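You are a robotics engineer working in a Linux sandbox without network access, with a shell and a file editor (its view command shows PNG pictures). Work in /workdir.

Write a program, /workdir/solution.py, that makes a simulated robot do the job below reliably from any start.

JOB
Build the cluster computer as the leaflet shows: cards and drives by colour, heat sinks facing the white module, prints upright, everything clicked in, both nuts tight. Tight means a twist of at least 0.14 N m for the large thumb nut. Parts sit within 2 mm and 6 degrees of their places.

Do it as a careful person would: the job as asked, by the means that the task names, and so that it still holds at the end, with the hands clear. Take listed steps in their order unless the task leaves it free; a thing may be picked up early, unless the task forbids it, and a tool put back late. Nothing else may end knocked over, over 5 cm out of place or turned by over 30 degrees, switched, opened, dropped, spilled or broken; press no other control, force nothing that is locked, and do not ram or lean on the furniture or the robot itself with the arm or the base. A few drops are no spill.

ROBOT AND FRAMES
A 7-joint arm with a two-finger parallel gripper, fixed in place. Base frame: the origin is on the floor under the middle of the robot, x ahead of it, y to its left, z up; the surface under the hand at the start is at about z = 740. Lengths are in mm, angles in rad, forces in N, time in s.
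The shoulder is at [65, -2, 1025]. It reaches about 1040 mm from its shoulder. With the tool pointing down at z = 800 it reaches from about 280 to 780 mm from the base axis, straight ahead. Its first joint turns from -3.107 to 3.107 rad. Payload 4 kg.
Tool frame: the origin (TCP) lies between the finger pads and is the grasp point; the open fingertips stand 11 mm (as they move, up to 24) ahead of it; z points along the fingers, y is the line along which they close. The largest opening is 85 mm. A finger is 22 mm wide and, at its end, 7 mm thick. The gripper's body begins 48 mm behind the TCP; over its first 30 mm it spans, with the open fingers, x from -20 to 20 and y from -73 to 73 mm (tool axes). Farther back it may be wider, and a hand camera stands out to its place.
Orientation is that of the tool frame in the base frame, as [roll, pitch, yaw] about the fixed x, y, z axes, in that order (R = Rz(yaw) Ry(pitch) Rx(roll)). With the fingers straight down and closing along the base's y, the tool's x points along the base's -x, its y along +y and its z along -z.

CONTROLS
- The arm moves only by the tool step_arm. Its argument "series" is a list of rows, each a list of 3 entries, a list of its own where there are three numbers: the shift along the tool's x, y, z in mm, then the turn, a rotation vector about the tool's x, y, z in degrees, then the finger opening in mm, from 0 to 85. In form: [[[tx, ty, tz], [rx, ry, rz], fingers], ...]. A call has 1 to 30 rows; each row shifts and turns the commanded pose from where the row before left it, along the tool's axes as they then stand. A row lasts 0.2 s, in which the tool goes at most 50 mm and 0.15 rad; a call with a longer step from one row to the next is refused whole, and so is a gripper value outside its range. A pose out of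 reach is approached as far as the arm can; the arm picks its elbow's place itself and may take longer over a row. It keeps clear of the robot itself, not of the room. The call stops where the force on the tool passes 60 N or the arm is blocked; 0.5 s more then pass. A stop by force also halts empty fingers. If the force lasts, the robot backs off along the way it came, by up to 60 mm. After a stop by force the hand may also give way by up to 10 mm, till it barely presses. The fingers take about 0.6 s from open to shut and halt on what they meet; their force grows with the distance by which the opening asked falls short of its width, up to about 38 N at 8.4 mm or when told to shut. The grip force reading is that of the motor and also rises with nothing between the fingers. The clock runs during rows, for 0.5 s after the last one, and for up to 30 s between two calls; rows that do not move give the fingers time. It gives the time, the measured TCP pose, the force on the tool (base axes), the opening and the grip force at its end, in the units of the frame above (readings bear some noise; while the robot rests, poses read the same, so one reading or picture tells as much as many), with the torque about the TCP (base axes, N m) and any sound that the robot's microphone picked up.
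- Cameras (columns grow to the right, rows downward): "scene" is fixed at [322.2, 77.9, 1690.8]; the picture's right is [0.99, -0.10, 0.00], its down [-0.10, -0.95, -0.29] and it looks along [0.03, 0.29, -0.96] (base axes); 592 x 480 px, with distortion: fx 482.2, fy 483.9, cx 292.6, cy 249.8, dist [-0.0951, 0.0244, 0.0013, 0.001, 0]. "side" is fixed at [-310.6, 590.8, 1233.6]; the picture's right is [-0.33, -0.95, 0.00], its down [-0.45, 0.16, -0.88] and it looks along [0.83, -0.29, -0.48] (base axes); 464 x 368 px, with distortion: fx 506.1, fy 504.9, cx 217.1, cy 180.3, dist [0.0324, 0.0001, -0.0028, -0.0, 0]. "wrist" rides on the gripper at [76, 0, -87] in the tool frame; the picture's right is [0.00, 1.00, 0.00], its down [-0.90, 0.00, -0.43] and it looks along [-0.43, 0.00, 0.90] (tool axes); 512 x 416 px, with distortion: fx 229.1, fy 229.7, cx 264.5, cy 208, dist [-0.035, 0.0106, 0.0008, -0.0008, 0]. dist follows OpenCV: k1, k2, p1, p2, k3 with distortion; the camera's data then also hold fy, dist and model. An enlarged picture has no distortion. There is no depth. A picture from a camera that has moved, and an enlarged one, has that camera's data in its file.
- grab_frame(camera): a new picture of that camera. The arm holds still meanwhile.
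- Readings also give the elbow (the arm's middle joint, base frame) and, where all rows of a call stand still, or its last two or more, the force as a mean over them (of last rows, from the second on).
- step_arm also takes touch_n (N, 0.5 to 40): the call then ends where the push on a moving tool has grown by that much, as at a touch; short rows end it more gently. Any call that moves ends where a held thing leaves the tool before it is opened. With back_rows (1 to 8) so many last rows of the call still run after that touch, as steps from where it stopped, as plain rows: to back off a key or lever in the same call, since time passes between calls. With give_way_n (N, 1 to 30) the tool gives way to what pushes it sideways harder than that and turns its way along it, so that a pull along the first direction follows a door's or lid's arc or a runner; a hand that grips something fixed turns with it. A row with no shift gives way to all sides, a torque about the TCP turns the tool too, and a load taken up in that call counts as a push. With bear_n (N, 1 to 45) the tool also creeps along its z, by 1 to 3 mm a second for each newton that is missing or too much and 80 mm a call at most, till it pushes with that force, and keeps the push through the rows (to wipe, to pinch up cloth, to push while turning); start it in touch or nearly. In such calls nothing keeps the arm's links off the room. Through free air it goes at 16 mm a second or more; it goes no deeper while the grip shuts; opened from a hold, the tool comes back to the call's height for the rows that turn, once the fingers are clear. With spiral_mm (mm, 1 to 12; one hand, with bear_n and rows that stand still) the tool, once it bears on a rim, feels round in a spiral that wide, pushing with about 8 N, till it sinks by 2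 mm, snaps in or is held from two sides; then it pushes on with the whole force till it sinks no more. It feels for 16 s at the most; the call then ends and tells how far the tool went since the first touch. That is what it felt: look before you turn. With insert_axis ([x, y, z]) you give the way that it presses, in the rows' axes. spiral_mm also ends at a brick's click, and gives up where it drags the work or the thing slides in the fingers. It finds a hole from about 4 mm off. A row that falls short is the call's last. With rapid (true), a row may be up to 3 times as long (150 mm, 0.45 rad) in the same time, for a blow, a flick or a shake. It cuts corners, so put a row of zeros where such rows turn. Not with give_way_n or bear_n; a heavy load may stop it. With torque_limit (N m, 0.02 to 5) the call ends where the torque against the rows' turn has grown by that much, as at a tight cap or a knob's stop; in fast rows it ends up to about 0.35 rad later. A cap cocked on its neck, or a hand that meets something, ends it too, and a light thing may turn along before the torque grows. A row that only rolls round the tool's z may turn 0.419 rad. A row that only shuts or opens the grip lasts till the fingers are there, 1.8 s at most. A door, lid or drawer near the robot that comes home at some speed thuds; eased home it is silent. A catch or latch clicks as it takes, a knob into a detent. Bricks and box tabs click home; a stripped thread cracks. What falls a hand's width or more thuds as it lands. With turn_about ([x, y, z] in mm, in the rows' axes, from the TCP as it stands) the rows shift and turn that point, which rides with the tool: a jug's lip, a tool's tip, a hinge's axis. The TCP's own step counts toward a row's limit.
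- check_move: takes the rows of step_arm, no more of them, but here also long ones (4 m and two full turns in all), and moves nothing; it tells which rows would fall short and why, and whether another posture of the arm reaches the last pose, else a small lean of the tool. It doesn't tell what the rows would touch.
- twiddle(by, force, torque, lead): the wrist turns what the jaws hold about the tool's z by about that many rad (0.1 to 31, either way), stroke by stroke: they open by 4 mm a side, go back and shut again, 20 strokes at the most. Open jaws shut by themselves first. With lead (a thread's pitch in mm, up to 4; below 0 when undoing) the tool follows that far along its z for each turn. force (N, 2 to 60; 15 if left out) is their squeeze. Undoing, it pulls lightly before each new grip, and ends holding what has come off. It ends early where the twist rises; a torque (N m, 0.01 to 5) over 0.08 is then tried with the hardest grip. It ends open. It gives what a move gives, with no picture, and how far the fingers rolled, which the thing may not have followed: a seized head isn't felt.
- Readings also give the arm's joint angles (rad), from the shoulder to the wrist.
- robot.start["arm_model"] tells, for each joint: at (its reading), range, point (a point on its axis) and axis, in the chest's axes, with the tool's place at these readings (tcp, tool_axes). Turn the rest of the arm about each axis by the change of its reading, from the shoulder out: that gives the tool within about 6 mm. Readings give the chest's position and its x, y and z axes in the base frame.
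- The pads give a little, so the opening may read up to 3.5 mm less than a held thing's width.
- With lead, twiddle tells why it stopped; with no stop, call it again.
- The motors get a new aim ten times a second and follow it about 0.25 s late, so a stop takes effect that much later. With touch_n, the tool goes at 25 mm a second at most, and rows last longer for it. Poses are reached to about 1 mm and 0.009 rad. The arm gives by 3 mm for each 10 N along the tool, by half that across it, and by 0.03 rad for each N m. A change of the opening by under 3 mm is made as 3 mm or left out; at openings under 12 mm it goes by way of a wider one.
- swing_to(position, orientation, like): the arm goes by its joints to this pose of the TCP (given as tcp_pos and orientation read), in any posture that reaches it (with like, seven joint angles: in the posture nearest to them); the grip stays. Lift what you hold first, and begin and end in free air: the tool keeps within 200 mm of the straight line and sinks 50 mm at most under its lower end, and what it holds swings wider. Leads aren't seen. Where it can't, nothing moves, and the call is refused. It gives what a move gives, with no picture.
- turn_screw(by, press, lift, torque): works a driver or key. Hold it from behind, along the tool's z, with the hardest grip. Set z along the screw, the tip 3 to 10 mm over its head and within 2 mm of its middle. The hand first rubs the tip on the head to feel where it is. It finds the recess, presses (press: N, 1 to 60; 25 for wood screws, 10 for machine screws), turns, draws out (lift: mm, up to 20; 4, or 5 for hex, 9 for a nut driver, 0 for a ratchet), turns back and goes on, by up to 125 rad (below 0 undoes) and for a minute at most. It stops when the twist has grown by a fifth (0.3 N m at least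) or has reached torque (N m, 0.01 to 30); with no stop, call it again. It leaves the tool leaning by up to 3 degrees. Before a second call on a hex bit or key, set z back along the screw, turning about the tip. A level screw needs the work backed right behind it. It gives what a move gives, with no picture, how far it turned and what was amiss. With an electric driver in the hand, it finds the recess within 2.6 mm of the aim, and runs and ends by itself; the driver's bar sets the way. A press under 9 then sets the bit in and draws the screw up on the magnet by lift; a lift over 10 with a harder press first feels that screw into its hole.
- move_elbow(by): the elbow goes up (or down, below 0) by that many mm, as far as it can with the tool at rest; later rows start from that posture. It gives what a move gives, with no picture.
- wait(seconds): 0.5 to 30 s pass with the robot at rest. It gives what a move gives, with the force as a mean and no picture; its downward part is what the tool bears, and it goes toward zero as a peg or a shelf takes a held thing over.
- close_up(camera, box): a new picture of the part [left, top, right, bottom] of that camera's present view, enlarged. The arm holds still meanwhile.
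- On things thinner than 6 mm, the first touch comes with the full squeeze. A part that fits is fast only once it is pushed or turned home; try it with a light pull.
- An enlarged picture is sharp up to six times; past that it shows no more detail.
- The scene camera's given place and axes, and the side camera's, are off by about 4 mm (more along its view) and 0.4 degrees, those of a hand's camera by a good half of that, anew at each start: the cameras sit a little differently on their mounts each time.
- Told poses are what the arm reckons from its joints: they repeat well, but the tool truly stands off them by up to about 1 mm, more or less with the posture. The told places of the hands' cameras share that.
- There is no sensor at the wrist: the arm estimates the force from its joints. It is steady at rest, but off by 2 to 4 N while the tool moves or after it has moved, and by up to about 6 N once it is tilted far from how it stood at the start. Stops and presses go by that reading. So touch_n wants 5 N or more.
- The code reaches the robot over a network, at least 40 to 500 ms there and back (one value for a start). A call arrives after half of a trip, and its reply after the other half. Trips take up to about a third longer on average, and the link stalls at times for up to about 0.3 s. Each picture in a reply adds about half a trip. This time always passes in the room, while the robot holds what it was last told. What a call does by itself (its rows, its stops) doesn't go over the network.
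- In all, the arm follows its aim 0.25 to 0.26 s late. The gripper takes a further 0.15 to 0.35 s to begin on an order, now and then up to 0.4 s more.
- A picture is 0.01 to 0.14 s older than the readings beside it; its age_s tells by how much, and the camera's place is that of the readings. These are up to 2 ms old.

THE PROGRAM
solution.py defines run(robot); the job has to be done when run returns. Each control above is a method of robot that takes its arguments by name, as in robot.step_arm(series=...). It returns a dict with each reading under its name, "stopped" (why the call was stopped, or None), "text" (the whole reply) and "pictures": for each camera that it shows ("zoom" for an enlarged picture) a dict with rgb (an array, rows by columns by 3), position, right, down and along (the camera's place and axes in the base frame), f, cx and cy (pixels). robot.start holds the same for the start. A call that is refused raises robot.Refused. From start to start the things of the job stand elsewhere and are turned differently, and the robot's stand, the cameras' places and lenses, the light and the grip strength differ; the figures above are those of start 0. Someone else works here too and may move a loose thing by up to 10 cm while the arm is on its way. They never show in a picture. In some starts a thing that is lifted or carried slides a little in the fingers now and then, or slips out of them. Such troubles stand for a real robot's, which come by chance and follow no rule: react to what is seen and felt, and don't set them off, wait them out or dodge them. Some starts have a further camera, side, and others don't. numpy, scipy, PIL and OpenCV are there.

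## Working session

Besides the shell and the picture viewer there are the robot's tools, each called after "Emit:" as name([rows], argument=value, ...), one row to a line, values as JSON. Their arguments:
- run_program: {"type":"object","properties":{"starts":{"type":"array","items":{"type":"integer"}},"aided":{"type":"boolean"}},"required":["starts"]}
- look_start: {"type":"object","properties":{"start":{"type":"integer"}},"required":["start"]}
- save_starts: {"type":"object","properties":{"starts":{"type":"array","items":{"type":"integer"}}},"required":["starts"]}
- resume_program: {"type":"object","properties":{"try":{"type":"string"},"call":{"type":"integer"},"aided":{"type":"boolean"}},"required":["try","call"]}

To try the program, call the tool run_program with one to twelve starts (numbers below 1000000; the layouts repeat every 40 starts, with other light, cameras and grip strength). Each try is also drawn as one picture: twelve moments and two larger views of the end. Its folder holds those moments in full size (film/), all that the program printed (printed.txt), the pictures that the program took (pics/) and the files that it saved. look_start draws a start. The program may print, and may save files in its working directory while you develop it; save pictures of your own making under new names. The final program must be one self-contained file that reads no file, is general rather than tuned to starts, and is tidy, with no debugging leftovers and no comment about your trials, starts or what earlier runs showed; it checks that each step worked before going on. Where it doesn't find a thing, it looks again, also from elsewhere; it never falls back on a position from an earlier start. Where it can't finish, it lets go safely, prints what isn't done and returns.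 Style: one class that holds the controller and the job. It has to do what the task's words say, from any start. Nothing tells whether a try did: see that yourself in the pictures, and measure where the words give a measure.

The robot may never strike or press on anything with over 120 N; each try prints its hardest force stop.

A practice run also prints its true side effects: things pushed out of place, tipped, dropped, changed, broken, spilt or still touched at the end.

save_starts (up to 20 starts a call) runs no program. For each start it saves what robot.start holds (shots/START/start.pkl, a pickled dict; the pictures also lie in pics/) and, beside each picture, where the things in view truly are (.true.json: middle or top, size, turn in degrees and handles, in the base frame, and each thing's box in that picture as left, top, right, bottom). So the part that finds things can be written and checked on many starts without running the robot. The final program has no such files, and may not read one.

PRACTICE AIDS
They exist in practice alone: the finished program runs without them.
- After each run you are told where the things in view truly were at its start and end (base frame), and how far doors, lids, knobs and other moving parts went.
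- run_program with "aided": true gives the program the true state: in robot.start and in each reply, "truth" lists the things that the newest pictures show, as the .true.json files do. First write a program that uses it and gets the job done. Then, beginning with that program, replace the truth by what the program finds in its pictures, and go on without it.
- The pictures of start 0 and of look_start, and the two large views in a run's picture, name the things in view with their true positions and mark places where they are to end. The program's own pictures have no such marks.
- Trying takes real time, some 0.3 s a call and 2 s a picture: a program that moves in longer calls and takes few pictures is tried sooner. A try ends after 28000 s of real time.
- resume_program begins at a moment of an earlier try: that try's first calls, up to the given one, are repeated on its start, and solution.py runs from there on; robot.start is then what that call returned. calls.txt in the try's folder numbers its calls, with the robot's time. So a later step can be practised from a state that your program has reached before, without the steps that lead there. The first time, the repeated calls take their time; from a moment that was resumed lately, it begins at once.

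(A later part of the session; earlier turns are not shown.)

```bash
cd /workdir && cat src/a_geom.py src/b_parts.py
```

```text
"""Builds the cluster computer of the leaflet, guided by the wrist camera."""
from functools import lru_cache
from itertools import product
from types import SimpleNamespace

import cv2
import numpy as np
from numpy.linalg import inv
from scipy.ndimage import gaussian_filter
from scipy.spatial.transform import Rotation

X, Y, Z = np.eye(3)
SIGNS = np.array(list(product((-1, 1), repeat=3)))


# ---------------------------------------------------------------- poses (4 x 4 matrices, mm)

def pose(at=(0, 0, 0), turn=(0, 0, 0)):
    """A pose from a place and a rotation vector or matrix."""
    out = np.eye(4)
    turn = np.asarray(turn, float)
    out[:3, :3] = turn if turn.ndim == 2 else cv2.Rodrigues(turn)[0]
    out[:3, 3] = at
    return out


def apply(frame, points):
    return np.asarray(points, float) @ frame[:3, :3].T + frame[:3, 3]


def offset(frame, other):
    """Shift and rotation vector that lead from one pose to another, in the axes of the first."""
    step = inv(frame) @ other
    return np.r_[step[:3, 3], Rotation.from_matrix(step[:3, :3]).as_rotvec()]


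def moved(frame, step):
    return frame @ pose(step[:3], step[3:])


def about(point, turn):
    """A turn about a point."""
    return pose(point, turn) @ pose(-np.asarray(point))


def raised(frame, height):
    return pose(height * Z) @ frame


def backed(tool, distance):
    """A tool pose drawn back, as steeply upward as the plane of the pads allows."""
    return pose(distance * unit(Z - tool[2, 1] * tool[:3, 1])) @ tool


def heading(frame):
    return np.arctan2(frame[1, 0], frame[0, 0])


def wrap(angle):
    return (angle + np.pi) % (2 * np.pi) - np.pi


def pointing_down(at, yaw, pitch=0.0):
    """A tool pose with the fingers down and the camera's side toward yaw."""
    return pose(at, yaw * Z) @ pose(turn=np.pi * X) @ pose(turn=pitch * Y)


def norm(vectors):
    return np.linalg.norm(vectors, axis=-1)


def unit(vectors):
    return vectors / np.maximum(norm(vectors), 1e-9)[..., None]


# ---------------------------------------------------------------- shapes
# An edge is an array of samples: place, the normals of its two faces, rounding, and its weight
# where it is an outline and where it is a crease.

def edge(places, first, second, rounding=0.0, outline=1.0, crease=1.0):
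    out = np.empty((len(places), 12))
    out[:, :3], out[:, 3:6], out[:, 6:9] = places, first, second
    out[:, 9:] = rounding, outline, crease
    return out


def line(start, end, first, second, rounding=0.0, outline=1.0, crease=1.0, spacing=2.0):
    start, end = np.asarray(start, float), np.asarray(end, float)
    length = norm(end - start)
    margin = min(0.8 + rounding, 0.35 * length) / length
    shares = np.linspace(margin, 1 - margin, int(np.clip(length / spacing, 2, 30)))
    return edge(start + shares[:, None] * (end - start), first, second, rounding, outline, crease)


def ring(centre, radius, face=Z, wall=1.0, rounding=0.0, crease=1.0):
    """A circle on a level face; wall is 1 round a peg and -1 in a hole."""
    angles = np.linspace(0, 2 * np.pi, int(np.clip(6 * radius, 12, 40)), endpoint=False)
    out = np.c_[np.cos(angles), np.sin(angles), 0 * angles]
    return edge(centre + radius * out, face, wall * out, rounding, 1.0, crease)


def window(centre, width, depth, weight=1.0):
    """The rim of a rectangular opening or print in a top face."""
    centre, a, b = np.asarray(centre, float), width / 2 * X, depth / 2 * Y
    return np.vstack([line(centre + s * out - along, centre + s * out + along, Z, -s * unit(out), 0, weight, weight)
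                      for out, along in ((a, b), (b, a)) for s in (-1, 1)])


def block(x, y, width, depth, bottom, top, colour=None, rounding=0.0, crease=1.0, foot=1.0, outline=1.0):
    """A box; foot weighs the edges of its underside."""
    centre, half = np.array([x, y, (bottom + top) / 2]), np.array([width, depth, top - bottom]) / 2
    edges = []
    for i, j, k in ((0, 1, 2), (0, 2, 1), (1, 2, 0)):
        for first in (-np.eye(3)[i], np.eye(3)[i]):
            for second in (-np.eye(3)[j], np.eye(3)[j]):
                middle, along = centre + (first + second) * half, np.eye(3)[k] * half
                edges.append(line(middle - along, middle + along, first, second, rounding,
                                  foot if second[2] < 0 else outline, crease))
    return SimpleNamespace(centre=centre, half=half, round=False, colour=colour, edges=np.vstack(edges),
                           rounding=rounding, corners=centre + SIGNS * half)


def peg(x, y, diameter, bottom, top, colour=None, crease=1.0, foot=1.0, outline=1.0, rounding=0.0):
    """An upright cylinder."""
    radius = diameter / 2
    rims = [ring(np.array([x, y, top]), radius, Z, 1.0, rounding, crease),
            ring(np.array([x, y, bottom]), radius, -Z, 1.0, rounding, crease)]
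    rims[0][:, 10], rims[1][:, 10] = outline, foot
    sides = []
    for first in (-X, X):
        for second in (-Y, Y):
            corner = np.array([x, y, 0]) + radius * (first + second)
            side = line(corner + bottom * Z, corner + top * Z, first, second, 0, outline, 0)
            side[:, 9] = radius
            sides.append(side)
    return SimpleNamespace(centre=np.array([x, y, (bottom + top) / 2]), round=True, colour=colour,
                           half=np.array([radius, radius, (top - bottom) / 2]), edges=np.vstack(rims + sides),
                           rounding=rounding, corners=np.vstack(rims)[:, :3])


def shape(solids, marks=()):
    """A rigid thing: its solids, and the further edges on their faces."""
    corners = np.vstack([solid.corners for solid in solids])
    middle = (corners.min(0) + corners.max(0)) / 2
    return SimpleNamespace(solids=solids, marks=list(marks), corners=corners, middle=middle,
                           radius=norm(corners - middle).max(),
                           edges=np.vstack([solid.edges for solid in solids] + list(marks)),
                           skin=np.vstack([corners] + [skin(solid) for solid in solids]))


def joined(things):
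    """Placed shapes as one; they may be turned only by half turns about the upright."""
    def carried(edges, at):
        return np.c_[apply(at, edges[:, :3]), edges[:, 3:6] @ at[:3, :3].T, edges[:, 6:9] @ at[:3, :3].T, edges[:, 9:]]

    solids = [SimpleNamespace(**{**vars(solid), 'centre': apply(at, solid.centre), 'corners': apply(at, solid.corners),
                                 'edges': carried(solid.edges, at)}) for thing, at in things for solid in thing.solids]
    return shape(solids, [carried(mark, at) for thing, at in things for mark in thing.marks])


def bounds(thing, at, margin):
    """The corners of a box round a placed shape."""
    return apply(at, thing.middle + SIGNS * (np.ptp(thing.corners, axis=0) / 2 + margin))


def skin(solid):
    """Points along a solid's edges."""
    points = solid.edges[:, :3].copy()
    if solid.round:
        points[:, :2] = solid.centre[:2] + solid.half[0] * unit(points[:, :2] - solid.centre[:2])
    return points[::2]


def hidden(points, eye, solids, own=False):
    """Which points lie behind solids as seen from the eye; own solids spare the points on their surface."""
    ray = eye - points
    ray = np.where(abs(ray) < 1e-6, 1e-6, ray)
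    out = np.zeros(len(points), bool)
    for solid in solids:
        start = points - solid.centre
        half = np.maximum(solid.half + (-0.3 - 0.45 * solid.rounding if own else 0.3), 0.05)
        low, high = (-half - start) / ray, (half - start) / ray
        enter, leave = np.minimum(low, high).max(1).clip(0), np.maximum(low, high).min(1)
        hit = enter < np.minimum(leave, 1)
        if solid.round:
            nearest = np.clip(-(start * ray)[:, :2].sum(1) / (ray[:, :2] ** 2).sum(1), enter, leave)
            hit &= norm((start + nearest[:, None] * ray)[:, :2]) < half[0]
        out |= hit
    return out


def distance(points, solids):
    """How far the nearest of the points is from the solids; below zero inside one."""
    least = np.inf
    for solid in solids:
        out = abs(points - solid.centre)
        if solid.round:
            out = np.c_[norm(out[:, :2]), out[:, 2]] - solid.half[1:]
        else:
            out = out - solid.half
        least = min(least, (norm(out.clip(0)) + out.max(1).clip(None, 0)).min(initial=np.inf))
    return least


def clearance(thing, at, others, enough=15.0):
    """The room between a shape and other placed shapes, up to what is enough."""
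    least = enough
    for other, frame in others:
        for (one, two, step) in ((other, thing, inv(at) @ frame), (thing, other, inv(frame) @ at)):
            if distance(apply(step, one.middle)[None], two.solids) > one.radius + least:
                break
            points = apply(step, one.skin)
            near = (points > two.corners.min(0) - least) & (points < two.corners.max(0) + least)
            least = min(least, distance(points[near.all(1)], two.solids))
    return least


# ---------------------------------------------------------------- the robot

SHOULDER = np.array([60.0, 0.0, 1025.0])
UPPER_ARM, FOREARM, HAND = 420.7, 314.5, 309.5
REACH = 726.0
CAMERA_MOUNT = np.array([76.0, 0.0, -87.0])


def finger_reach(gap):
    """How far the fingertips stand ahead of the TCP at an opening."""
    return np.sqrt(57.5 ** 2 - (gap / 2 - 5.6) ** 2) - 33.3


@lru_cache(None)
def hand_shape(gap, whole=True):
    """The gripper in the tool frame, with or without the wrist and its cameras."""
    tip = finger_reach(gap)
    solids = [block(0, 0, 74, 76, -100, -65)]
    for side in (-1, 1):
        solids += [block(0, side * (gap / 2 + 3.75), 22, 7.5, tip - 38, tip - 3),
                   block(0, side * (gap / 2 + 3.75), 17, 7.5, tip - 3, tip),
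                   block(0, side * (gap / 2 + 7), 14, 14, tip - 38, tip - 9),
                   block(0, side * (gap / 2 + 12), 28, 22, tip - 60, tip - 38),
                   block(0, side * (gap / 4 + 41), 22, gap / 2 + 22, -96, tip - 56)]
        for share in (0.2, 0.5, 0.8):
            y, z = 13 + share * (gap / 2 - 5.6), -84 + share * (tip + 33)
            solids.append(block(0, side * y, 39, 9 + gap / 10, z - 11, z + 13))
    if whole:
        solids += [block(66, 0, 48, 28, -102, -73), block(-47, 0, 20, 40, -112, -74),
                   block(48, 0, 60, 92, -170, -122), peg(0, 0, 84, -HAND, -78)]
    return shape(solids)


def bearing(point):
    """The direction in which a point lies from the shoulder."""
    return np.arctan2(point[1] - SHOULDER[1], point[0] - SHOULDER[0])


def posture(tool):
    """A tool pose as the wrist's bearing and radius, the TCP's height, the lean and the twist of the hand."""
    wrist = apply(tool, -HAND * Z)
    turned = pose(turn=-bearing(wrist) * Z) @ tool
    tip = unit(np.cross(-Z, turned[:3, 2])) * lean(tool)
    return np.array([bearing(wrist), norm((wrist - SHOULDER)[:2]), tool[2, 3], tip[0], tip[1],
                     heading(pose(turn=-tip) @ turned)])


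def from_posture(values):
    direction, radius, height, tip_x, tip_y, twist = values
    tool = pose(turn=direction * Z) @ pose(turn=(tip_x, tip_y, 0)) @ pointing_down((0, 0, 0), twist)
    tool[:3, 3] = apply(pose(SHOULDER, direction * Z), radius * X) + HAND * tool[:3, 2]
    tool[2, 3] = height
    return tool


def lean(tool):
    return np.arccos(np.clip(-tool[2, 2], -1, 1))


def in_reach(tool, twist=2.8):
    """Whether the arm, with its elbow up, can take this pose."""
    if tool[2, 2] > -0.4:
        return False
    wrist = apply(tool, -HAND * Z) - SHOULDER
    span = norm(wrist)
    if not 250 < span < REACH or norm(wrist[:2]) < 200 or abs(posture(tool)[5]) > twist:
        return False
    bend = np.arccos((FOREARM ** 2 + span ** 2 - UPPER_ARM ** 2) / (2 * FOREARM * span))
    slope = np.arcsin(wrist[2] / span) - bend
    forearm = np.r_[np.cos(slope) * unit(wrist[:2]), np.sin(slope)]
    return forearm @ tool[:3, 2] > np.cos(1.95)


def drawn_in(tool):
    """The pose, brought toward the shoulder as far as the arm's length demands."""
    values = posture(tool)
    rise = apply(tool, -HAND * Z)[2] - SHOULDER[2]
    values[1] = min(values[1], np.sqrt((REACH - 2) ** 2 - rise ** 2))
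    return from_posture(values)


def leaned(tool, point, spare=2.0):
    """The pose, tipped outward about a point as far as the arm's length demands."""
    axis = unit(np.cross(point - SHOULDER, Z))
    for angle in np.radians(np.arange(0, 50)):
        tipped = about(point, angle * axis) @ tool
        if norm(apply(tipped, -HAND * Z) - SHOULDER) < REACH - spare:
            break
    return tipped


def path(start, goal, stride, twist=0.0):
    """Poses that lead from one tool pose to another, swinging round the shoulder and within the wrist's turn.

    twist tells roughly how the wrist is wound at the start.
    """
    first, last = posture(start), posture(goal)
    first[5] = twist + wrap(first[5] - twist)
    swing = abs(last - first)
    count = max(1, int(np.ceil(max(norm(goal[:3, 3] - start[:3, 3]) / stride,
                                   (abs((last - first)[[0, 5]].sum()) + norm(swing[3:5])) / 0.14))))
    while True:
        poses = [from_posture(first + share * (last - first)) for share in np.linspace(0, 1, count + 1)]
        steps = np.array([offset(a, b) for a, b in zip(poses, poses[1:])])
        if norm(steps[:, :3]).max() < 49 and norm(steps[:, 3:]).max() < 0.148:
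            return poses[1:]
        count += 1


# ---------------------------------------------------------------- fitting shapes to pictures

def project(view, points):
    local = apply(inv(view.camera), points)
    return view.centre + view.f * local[..., :2] / np.maximum(local[..., 2:], 1.0)


def sample(image, pixels):
    """The image's values at an array of pixels, n by m by 2."""
    pixels = pixels.astype(np.float32)
    return cv2.remap(image, pixels[..., 0], pixels[..., 1], cv2.INTER_LINEAR, borderMode=cv2.BORDER_REPLICATE)


def in_sight(points, at, view, others):
    """The numbers of those points, given in a frame, that the picture shows past other placed shapes."""
    pixel = project(view, apply(at, points))
    keep = np.flatnonzero(((pixel > 4) & (pixel < np.array(view.image.shape[1::-1]) - 5)).all(1))
    for other, frame in list(others) + view.cover:
        there, eye = apply(inv(frame) @ at, points[keep]), apply(inv(frame), view.camera[:3, 3])
        near = np.flatnonzero(norm(np.cross(other.middle - eye, unit(there - eye))) < other.radius + 1)
        if len(near):
            keep = np.delete(keep, near[hidden(there[near], eye, other.solids)])
    return keep


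def edges_in_view(thing, at, view, others=()):
    """The visible samples of a shape's edges: places and directions in its frame, weights, and their numbers."""
    eye = apply(inv(at), view.camera[:3, 3])
    place, first, second = thing.edges[:, :3], thing.edges[:, 3:6], thing.edges[:, 6:9]
    rounding, outline, crease = thing.edges[:, 9:].T
    axis = place - rounding[:, None] * (first + second)
< truncated lines 358-388 >
...rofile[:, 2:-2].mean(2) + 25)
    strength = peak * np.clip((contrast - 0.015) / 0.08, 0, 1) * np.sqrt(middle / slope.max(1, keepdims=True).clip(1e-6))
    return SimpleNamespace(view=view, place=place, pixel=pixel, across=across, scale=scale, weight=weight,
                           where=where * peak, strength=strength, number=number)


def edge_errors(found, at, width):
    """Each sample's distance (mm) to the step that it most likely belongs to, and the trust in that."""
    shift = ((project(found.view, apply(at, found.place)) - found.pixel) * found.across).sum(1)
    error = (found.where - shift[:, None]) / found.scale[:, None]
    width = np.maximum(width, 0.8 / found.scale)[:, None]
    likely = found.strength * np.exp(-0.5 * (error / width) ** 2)
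    total = likely.sum(1)
    return (likely * error).sum(1) / (total + 1e-9), found.weight * total / (total + 0.15)


def edge_slopes(found, at, frame):
    """How each sample moves across its edge (mm) with a small shift and turn in the axes of a frame."""
    local = apply(inv(found.view.camera) @ at, found.place)
    push = np.c_[found.across, -(found.across * local[:, :2]).sum(1) / local[:, 2]]
    push = push @ (inv(found.view.camera) @ frame)[:3, :3]
    return np.c_[push, np.cross(apply(inv(frame) @ at, found.place), push)]


def fit(thing, at, views, others, spread, frame=None, widths=(2.0, 1.0, 0.5, 0.3)):
    """Brings a shape's edges onto those of the pictures, and tells what share of them is seen there.

    spread is how far the pose may be off: shifts and turns in the axes of frame, or of the shape itself.
    """
    frame = at if frame is None else frame
    rest, step, stiffness = inv(frame) @ at, np.zeros(6), np.diag(np.asarray(spread, float) ** -2)
    for width in widths:
        searches = [edge_search(thing, at, view, others, 3 * width) for view in views]
        searches = [found for found in searches if found]
        for _ in range(4):
            normal, pull, seen, expected = stiffness.copy(), -stiffness @ step, 0.0, 0.0
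            for found in searches:
                error, trust = edge_errors(found, at, width)
                slopes = edge_slopes(found, at, frame @ pose(step[:3]))
                weighted = slopes.T * trust * 0.05 / width / widths[-1]
                normal += weighted @ slopes
                pull += weighted @ error
                seen, expected = seen + trust.sum(), expected + found.weight.sum()
            step += np.linalg.solve(normal, pull)
            at = moved(frame, step) @ rest
    return SimpleNamespace(at=at, step=step, support=seen / (expected + 5), seen=seen)


# ---------------------------------------------------------------- the kit
# The chassis frame lies on the table midway between the two rods, with y toward the fan's pocket.
# A part's frame lies in the middle of its underside, with the axes that it has once it is built in.

SLOTS = {'blue': 39, 'green': 13, 'yellow': -13, 'red': -39}
LEAFLET_WIDTH = 420.0
FIN_PITCH = 3.75
STANDOFFS = ((-74, -23), (-74, 23), (74, -23), (58, 23))


def chassis_shape():
    solids = [block(0, 10, 204, 120, 4, 10, 'navy', rounding=0.8, crease=0.5, foot=0.3),
              block(0, 56, 57, 26.6, 10, 21, 'black', crease=0.3)]
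    for side in (-1, 1):
        solids += [peg(side * 90, 0, 4.5, 10, 86, crease=0), peg(side * 90, 0, 5, 86, 98, None, 0, 0, rounding=1.2)]
        solids += [peg(side * 26, y, 3.8, 10, 23, crease=0, rounding=1) for y in (-36, 36)]
    for x, y in STANDOFFS:
        solids += [peg(x, y, 6.6, 10, 16), peg(x, y, 2.7, 16, 22, crease=0, rounding=1.2)]
    return shape(solids, [window((35.9, -45.5, 10), 48.6, 3.3), window((0, 56, 21), 53, 23, 0.5)])


def backplane_shape():
    solids = [block(0, 0, 160, 56, 0, 1.6, 'board', crease=0.3, foot=0.5)]
    marks = [ring(np.array([x, y, 1.6]), 1.6, Z, -1) for x, y in STANDOFFS]
    for colour, x in SLOTS.items():
        solids.append(block(x, 0, 9, 46, 1.6, 13, colour, crease=0.5))
        marks.append(window((x, 0, 13), 4, 42.5, 0.5))
    for colour, x in (('orange', -66), ('white', 66)):
        solids.append(block(x, 0, 19, 31, 1.6, 8, colour, crease=0.5))
        marks.append(window((x, 0, 8), 16, 28, 0.5))
    return shape(solids, marks)


def module_shape(colour):
    return shape([block(0, 0, 22, 34, 6, 28, colour, rounding=0.8, crease=0.6),
                  block(0, 0, 14, 26, 0, 6, 'dark', crease=0, foot=0.3, outline=0.3)])


def guide_shape():
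    marks = []
    for x in SLOTS.values():
        marks.append(line((x - 3.2, 1.5, 41), (x + 3.2, 1.5, 41), Z, Y))
        for side in (-1, 1):
            marks += [line((x + side * 3.2, 6, 41), (x + side * 3.2, 1.5, 41), Z, -side * X),
                      line((x + side * 1.3, 6, 0), (x + side * 1.3, 6, 38), Y, -side * X, 0, 0.5, 0.5, spacing=4)]
    return shape([block(0, 0, 108, 12, 0, 41, 'white', crease=0.7, foot=0.5)], marks)


def fan_shape():
    body = block(0, 0, 50, 20, 0, 50, 'sooty', crease=0.1, foot=0.6)
    along_y = (body.edges[:, 4] == 0) & (body.edges[:, 7] == 0)
    body.edges[along_y, 9], body.edges[along_y, 11], body.rounding = 4.0, 0.0, 4.0
    angles = (np.arange(24) + 0.5) * np.pi / 12
    out = np.outer(np.cos(angles), X) + np.outer(np.sin(angles), Z)
    grille = [edge(25 * Z + 10.2 * face + radius * out, unit(face + 0.2 * out), unit(face - 0.2 * out), 0, 0, 0.7)
              for face in (Y, -Y) for radius in (11.4, 12.6, 17.4, 18.6)]
    return shape([body, block(0, 0, 14, 20.4, 18, 32, 'brown', crease=0, foot=0, outline=0)], grille)


def card_shape(colour):
    return shape([block(0, 0, 12, 44, 60, 76, colour, rounding=1.5, crease=0.3),
                  block(0, 0, 1.6, 64, 9.5, 60, 'black', crease=0),
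                  block(0, 0, 1.6, 40, 0, 9.5, crease=0),
                  block(5.4, 0, 9.2, 34, 17, 47, crease=0.3, foot=0.3, outline=0.3)],
                 [window((0, 0, 76), 4.5, 10)])


def pillar_shape():
    return shape([peg(0, 0, 12, 0, 74, 'grey', foot=0.4)], [ring(72.8 * Z, 2.8, Z, -1), ring(1.2 * Z, 2.8, -Z, -1)])


def plate_shape():
    marks = [window((x, 0, 4), 15, 47) for x in SLOTS.values()]
    marks += [ring(np.array([x, 0, 4]), 2.75, Z, -1) for x in (-90, 90)]
    return shape([block(0, 0, 202, 58, 0, 4, 'black', crease=0.2)], marks)


def nut_shape():
    return shape([peg(0, 0, 20, 1.7, 11.9, 'gold', rounding=0.8)], [ring(np.array([0, 0, 11.9]), 2.87, Z, -1)])


def drive_shape(colour):
    return shape([block(0, 0, 8, 17, 7, 31, colour, rounding=1.5, crease=0.1),
                  block(0, 0, 8, 17, 31, 35, rounding=1.5, crease=0.3),
                  block(0, 0, 2, 8, 0, 7, crease=0, foot=0.3, outline=0.3)])


def leaflet_shape(depth, margin=0.0):
    """A leaflet with its foot along x and its print toward z, and so much of the room behind it."""
    return shape([block(0, 148.5, LEAFLET_WIDTH + 2 * margin, 297 + margin, -depth, margin, 'white', crease=0, foot=0)])


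def holds(width, tips, slides=(0,), shifts=(0,), pitches=(0, 10, 20, 30, 45, 60), rolls=(), yaw=0.0, cost=0.0):
    """Ways to take a standing part across a width, with the fingertips at the height tips.

    slides move the hand along its pads, and shifts along the line on which they close.
    tool is the hand's pose in the part's frame once it holds. grip is its pose as it closes: it may be rolled
    aside, and the part then tips into line with the fingers.
    """
    def both_ways(values):
        return sorted({*values, *(-value for value in values)})

    ways = []
    for side, slide, shift, pitch, roll in product((0, np.pi), *map(both_ways, (slides, shifts, pitches, (0, *rolls)))):
        tool = (pose(turn=(yaw + side) * Z) @ pointing_down((slide, shift, tips), 0, np.radians(pitch))
                @ pose(-finger_reach(width) * Z))
        ways.append(SimpleNamespace(tool=tool, grip=tool @ about(15 * Z, np.radians(roll) * X), rolled=bool(roll),
                                    width=width, gap=width + (10 if width > 10 else 8) + abs(roll) / 2,
                                    cost=cost + abs(pitch) / 30 + np.hypot(slide, shift) / 40 + bool(roll) + abs(roll) / 10))
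    return ways


def pinches(width, points, closing=Y, pitches=range(0, 360, 15), cost=0.0):
    """Ways to take a part from any side, with one of the given points between the pads.

    The point lies deep between them, at their end, or, for a part that lies low, in one of their corners.
    """
    bites = ((0, 10, 0.0), (0, 3, 0.5), (5.5, 6.5, 0.3), (-5.5, 6.5, 0.3), (5.5, 4, 0.6), (-5.5, 4, 0.6),
             (7, 2.5, 1.0), (-7, 2.5, 1.0))
    ways = []
    for point, side, pitch, (aside, depth, risk) in product(points, (0, np.pi), pitches, bites):
        tool = (pose(point, np.pi / 2 * np.cross(Y, closing)) @ pointing_down((0, 0, 0), side, np.radians(pitch))
                @ pose((aside, 0, depth - finger_reach(width))))
        ways.append(SimpleNamespace(tool=tool, grip=tool, rolled=False, width=width, gap=width + 10, cost=cost + risk))
    return ways


def model(name, body, key, stand=0.0, turns=1, flips=(), shade=None, vivid=0.6):
    """What there is to know for finding a thing.

    key is the patch of colour that it is searched by, and stand its height over the table where it is laid
    out. It is the same in so many turns about the upright, and after the flips about its middle. shade lists
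    points that look darker than those half a turn away, and vivid is the share of its colours that shows
    even from afar. at is its pose where that is known. hint is a place where it may be, as long as its pose
    is unknown or in doubt, and upset tells that it may no longer stand as it was laid out.
    """
    return SimpleNamespace(name=name, kind=name.split()[-1], shape=body, key=key, stand=stand, turns=turns,
                           flips=flips, shade=shade, vivid=vivid, at=None, hint=None, upset=False, decoys=[])


def kit():
    """The parts in the leaflet's order.

    entry is the height over its seat where a part meets the first rim, and snug the height down to which a
    light push takes it once it has found its way in. snap is the push (N) that clicks it home from there.
    It is built in with one of its holds; the spare ones only serve to set it down with one of its ups upward.
    The cards go in from the white module on, which leaves room for a hand that took one up off its heat sink.
    """
    parts, slants = [], (*range(-60, -25, 5), *range(30, 65, 5))

    def add(part, seat, entry, snug, ways, spare=(), ups=(), snap=0, turned=False):
        vars(part).update(seat=pose(seat, np.pi * turned * Z), entry=entry, snug=snug, holds=ways, spare=list(spare),
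                          ups=ups, snap=snap, seated=False, done=False)
        parts.append(part)

    body = backplane_shape()
    by_sockets = [way for pitch in (0, 10, 20, 30)
                  for way in holds(9, 3.5 + pitch / 8, shifts=(13, 39), pitches=(pitch,), yaw=np.pi / 2)
                  + holds(46, 3.5 + pitch / 8, (0, 26), pitches=(pitch,), cost=0.6)]
    add(model('backplane', body, body.solids[3], 11), (0, 0, 15.5), 7, 4, by_sockets, snap=32)

    text = np.array([(x, -9.5 + step * (-1) ** row, 28) for row, x in enumerate((-7.5, -6.5, -5.5, -4.5, 4.5, 5.5, 6.5, 7.5))
                     for step in np.arange(-4.5, 4.6, 0.75)])
    for colour, x in (('white', 67), ('orange', -67)):
        add(model(f'{colour} module', module_shape(colour), block(0, 0, 22, 34, 27, 28, colour), shade=text),
            (x, 0, 17.7), 6, 7.5, holds(34, 12, rolls=(8, 16)) + holds(22, 12, yaw=np.pi / 2, cost=1.0),
            pinches(34, [17 * Z]) + pinches(22, [17 * Z], X), (Z, X, -X, Y, -Y), snap=21)

    notches = np.array([(x + step, 4, 41) for x in SLOTS.values() for step in (-2, -1, 0, 1, 2)])
    for y in (36, -36):
        add(model('guide', guide_shape(), block(0, 0, 108, 12, 35, 41, 'white'), shade=notches),
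            (0, y, 9.4), 13, 1.8, holds(12, 24, (0, 18, 36), rolls=(8, 16, 25, 35)),
            pinches(12, [(x, 0, 24) for x in (-38, 38)]) + pinches(41, [(x, 0, 20.5) for x in (-38, 0, 38)], Z),
            (Z, X, -X, Y, -Y), turned=y > 0)

    add(model('fan', fan_shape(), block(0, 0, 48, 20, 44, 50, 'black'), 0, 2, np.pi / 2 * np.outer((-1, 1, 2), Y)),
        (0, 56, 9), 30, 1.8, holds(50, 28, rolls=(6, 12), yaw=np.pi / 2) + holds(20, 42, rolls=(8, 16), cost=3.0),
        pinches(50, [36 * Z], X) + pinches(50, [25 * Z], Z), (Z, Y, -Y))

    plain_side = np.array([(x, y, 47.5) for x in (-7, -8, -9) for y in range(-14, 15, 4)])
    for colour, x in SLOTS.items():
        body = card_shape(colour)
        add(model(f'{colour} card', body, body.solids[0], 4, shade=plain_side, vivid=0.5), (x, 0, 20.5), 21, 9,
            holds(44, 61.5, rolls=(3,)) + pinches(44, [69 * Z], Y, slants, 2.0)
            + holds(44, 70, (0, 1), pitches=(35, 40), cost=2.0),
            pinches(44, [70 * Z, 64 * Z]) + pinches(12, [69 * Z], X) + pinches(64, np.outer((18, 35, 52), Z), cost=0.5),
            (unit(X + 0.087 * Z), unit(-X - 0.11 * Z)), snap=21)

    for x in (-90, 90):
        add(model('pillar', pillar_shape(), peg(0, 0, 5.6, 73, 74, 'black'), 8, 12, [np.pi * X]), (x, 0, 9.2), 89, 1.8,
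            holds(12, 54), pinches(12, [60 * Z, 37 * Z, 14 * Z]), (Z, X))

    body = plate_shape()
    add(model('plate', body, body.solids[0], 12, 2, [np.pi * X]), (0, 0, 83.3), 15, 4,
        holds(58, -5, (0, 26, 60), pitches=(0, 10, 20)) + holds(58, 0.7, (0, 26, 60), pitches=(0,), cost=2.0))

    for x in (-90, 90):
        body = nut_shape()
        add(model('nut', body, body.solids[0], 0, 12, [np.pi * X]), (x, 0, 87.3), 11, 7.5,
            holds(20, 2.5, pitches=(0,)) + holds(20, 5.5, pitches=(10, 20, 30), cost=1.0), pinches(20, [7 * Z]), (Z,))

    for colour, x in SLOTS.items():
        add(model(f'{colour} drive', drive_shape(colour), block(0, 0, 8, 17, 34, 35, 'silver'), 5, 2, vivid=0.35),
            (x, 0, 89), 8, 8,
            holds(17, 20, rolls=(3,)) + pinches(17, [23 * Z], Y, slants, 2.0) + pinches(8, [23 * Z], X, slants, 2.0),
            pinches(17, np.outer((11, 21, 31), Z)) + pinches(8, [21 * Z], X) + pinches(35, [17.5 * Z], Z, cost=0.5),
            (X, Y), snap=17)
    return parts


def righted(part, at):
    """Of the poses in which a part is the same, the most upright one; a round one gets its y level."""
    upward = Z + 0.2 * unit(SHOULDER - at[:3, 3])
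    at = max((at @ about(part.shape.middle, flip) for flip in [0 * Z, *part.flips]), key=lambda at: at[:3, 2] @ upward)
    if part.turns > 2 and at[2, 2] < 0.99:
        at = at @ pose(turn=np.arctan2(at[2, 1], at[2, 0]) * Z)
    return at


def resting(part, at, up, table):
    """The pose next to a given one in which a part rests on the table with one of its directions upward."""
    axis = np.cross(at[:3, :3] @ up, Z)
    at = about(apply(at, part.shape.middle), unit(axis) * np.arctan2(norm(axis), at[2, :3] @ up)) @ at
    return raised(at, table - apply(at, part.shape.corners)[:, 2].min())
```

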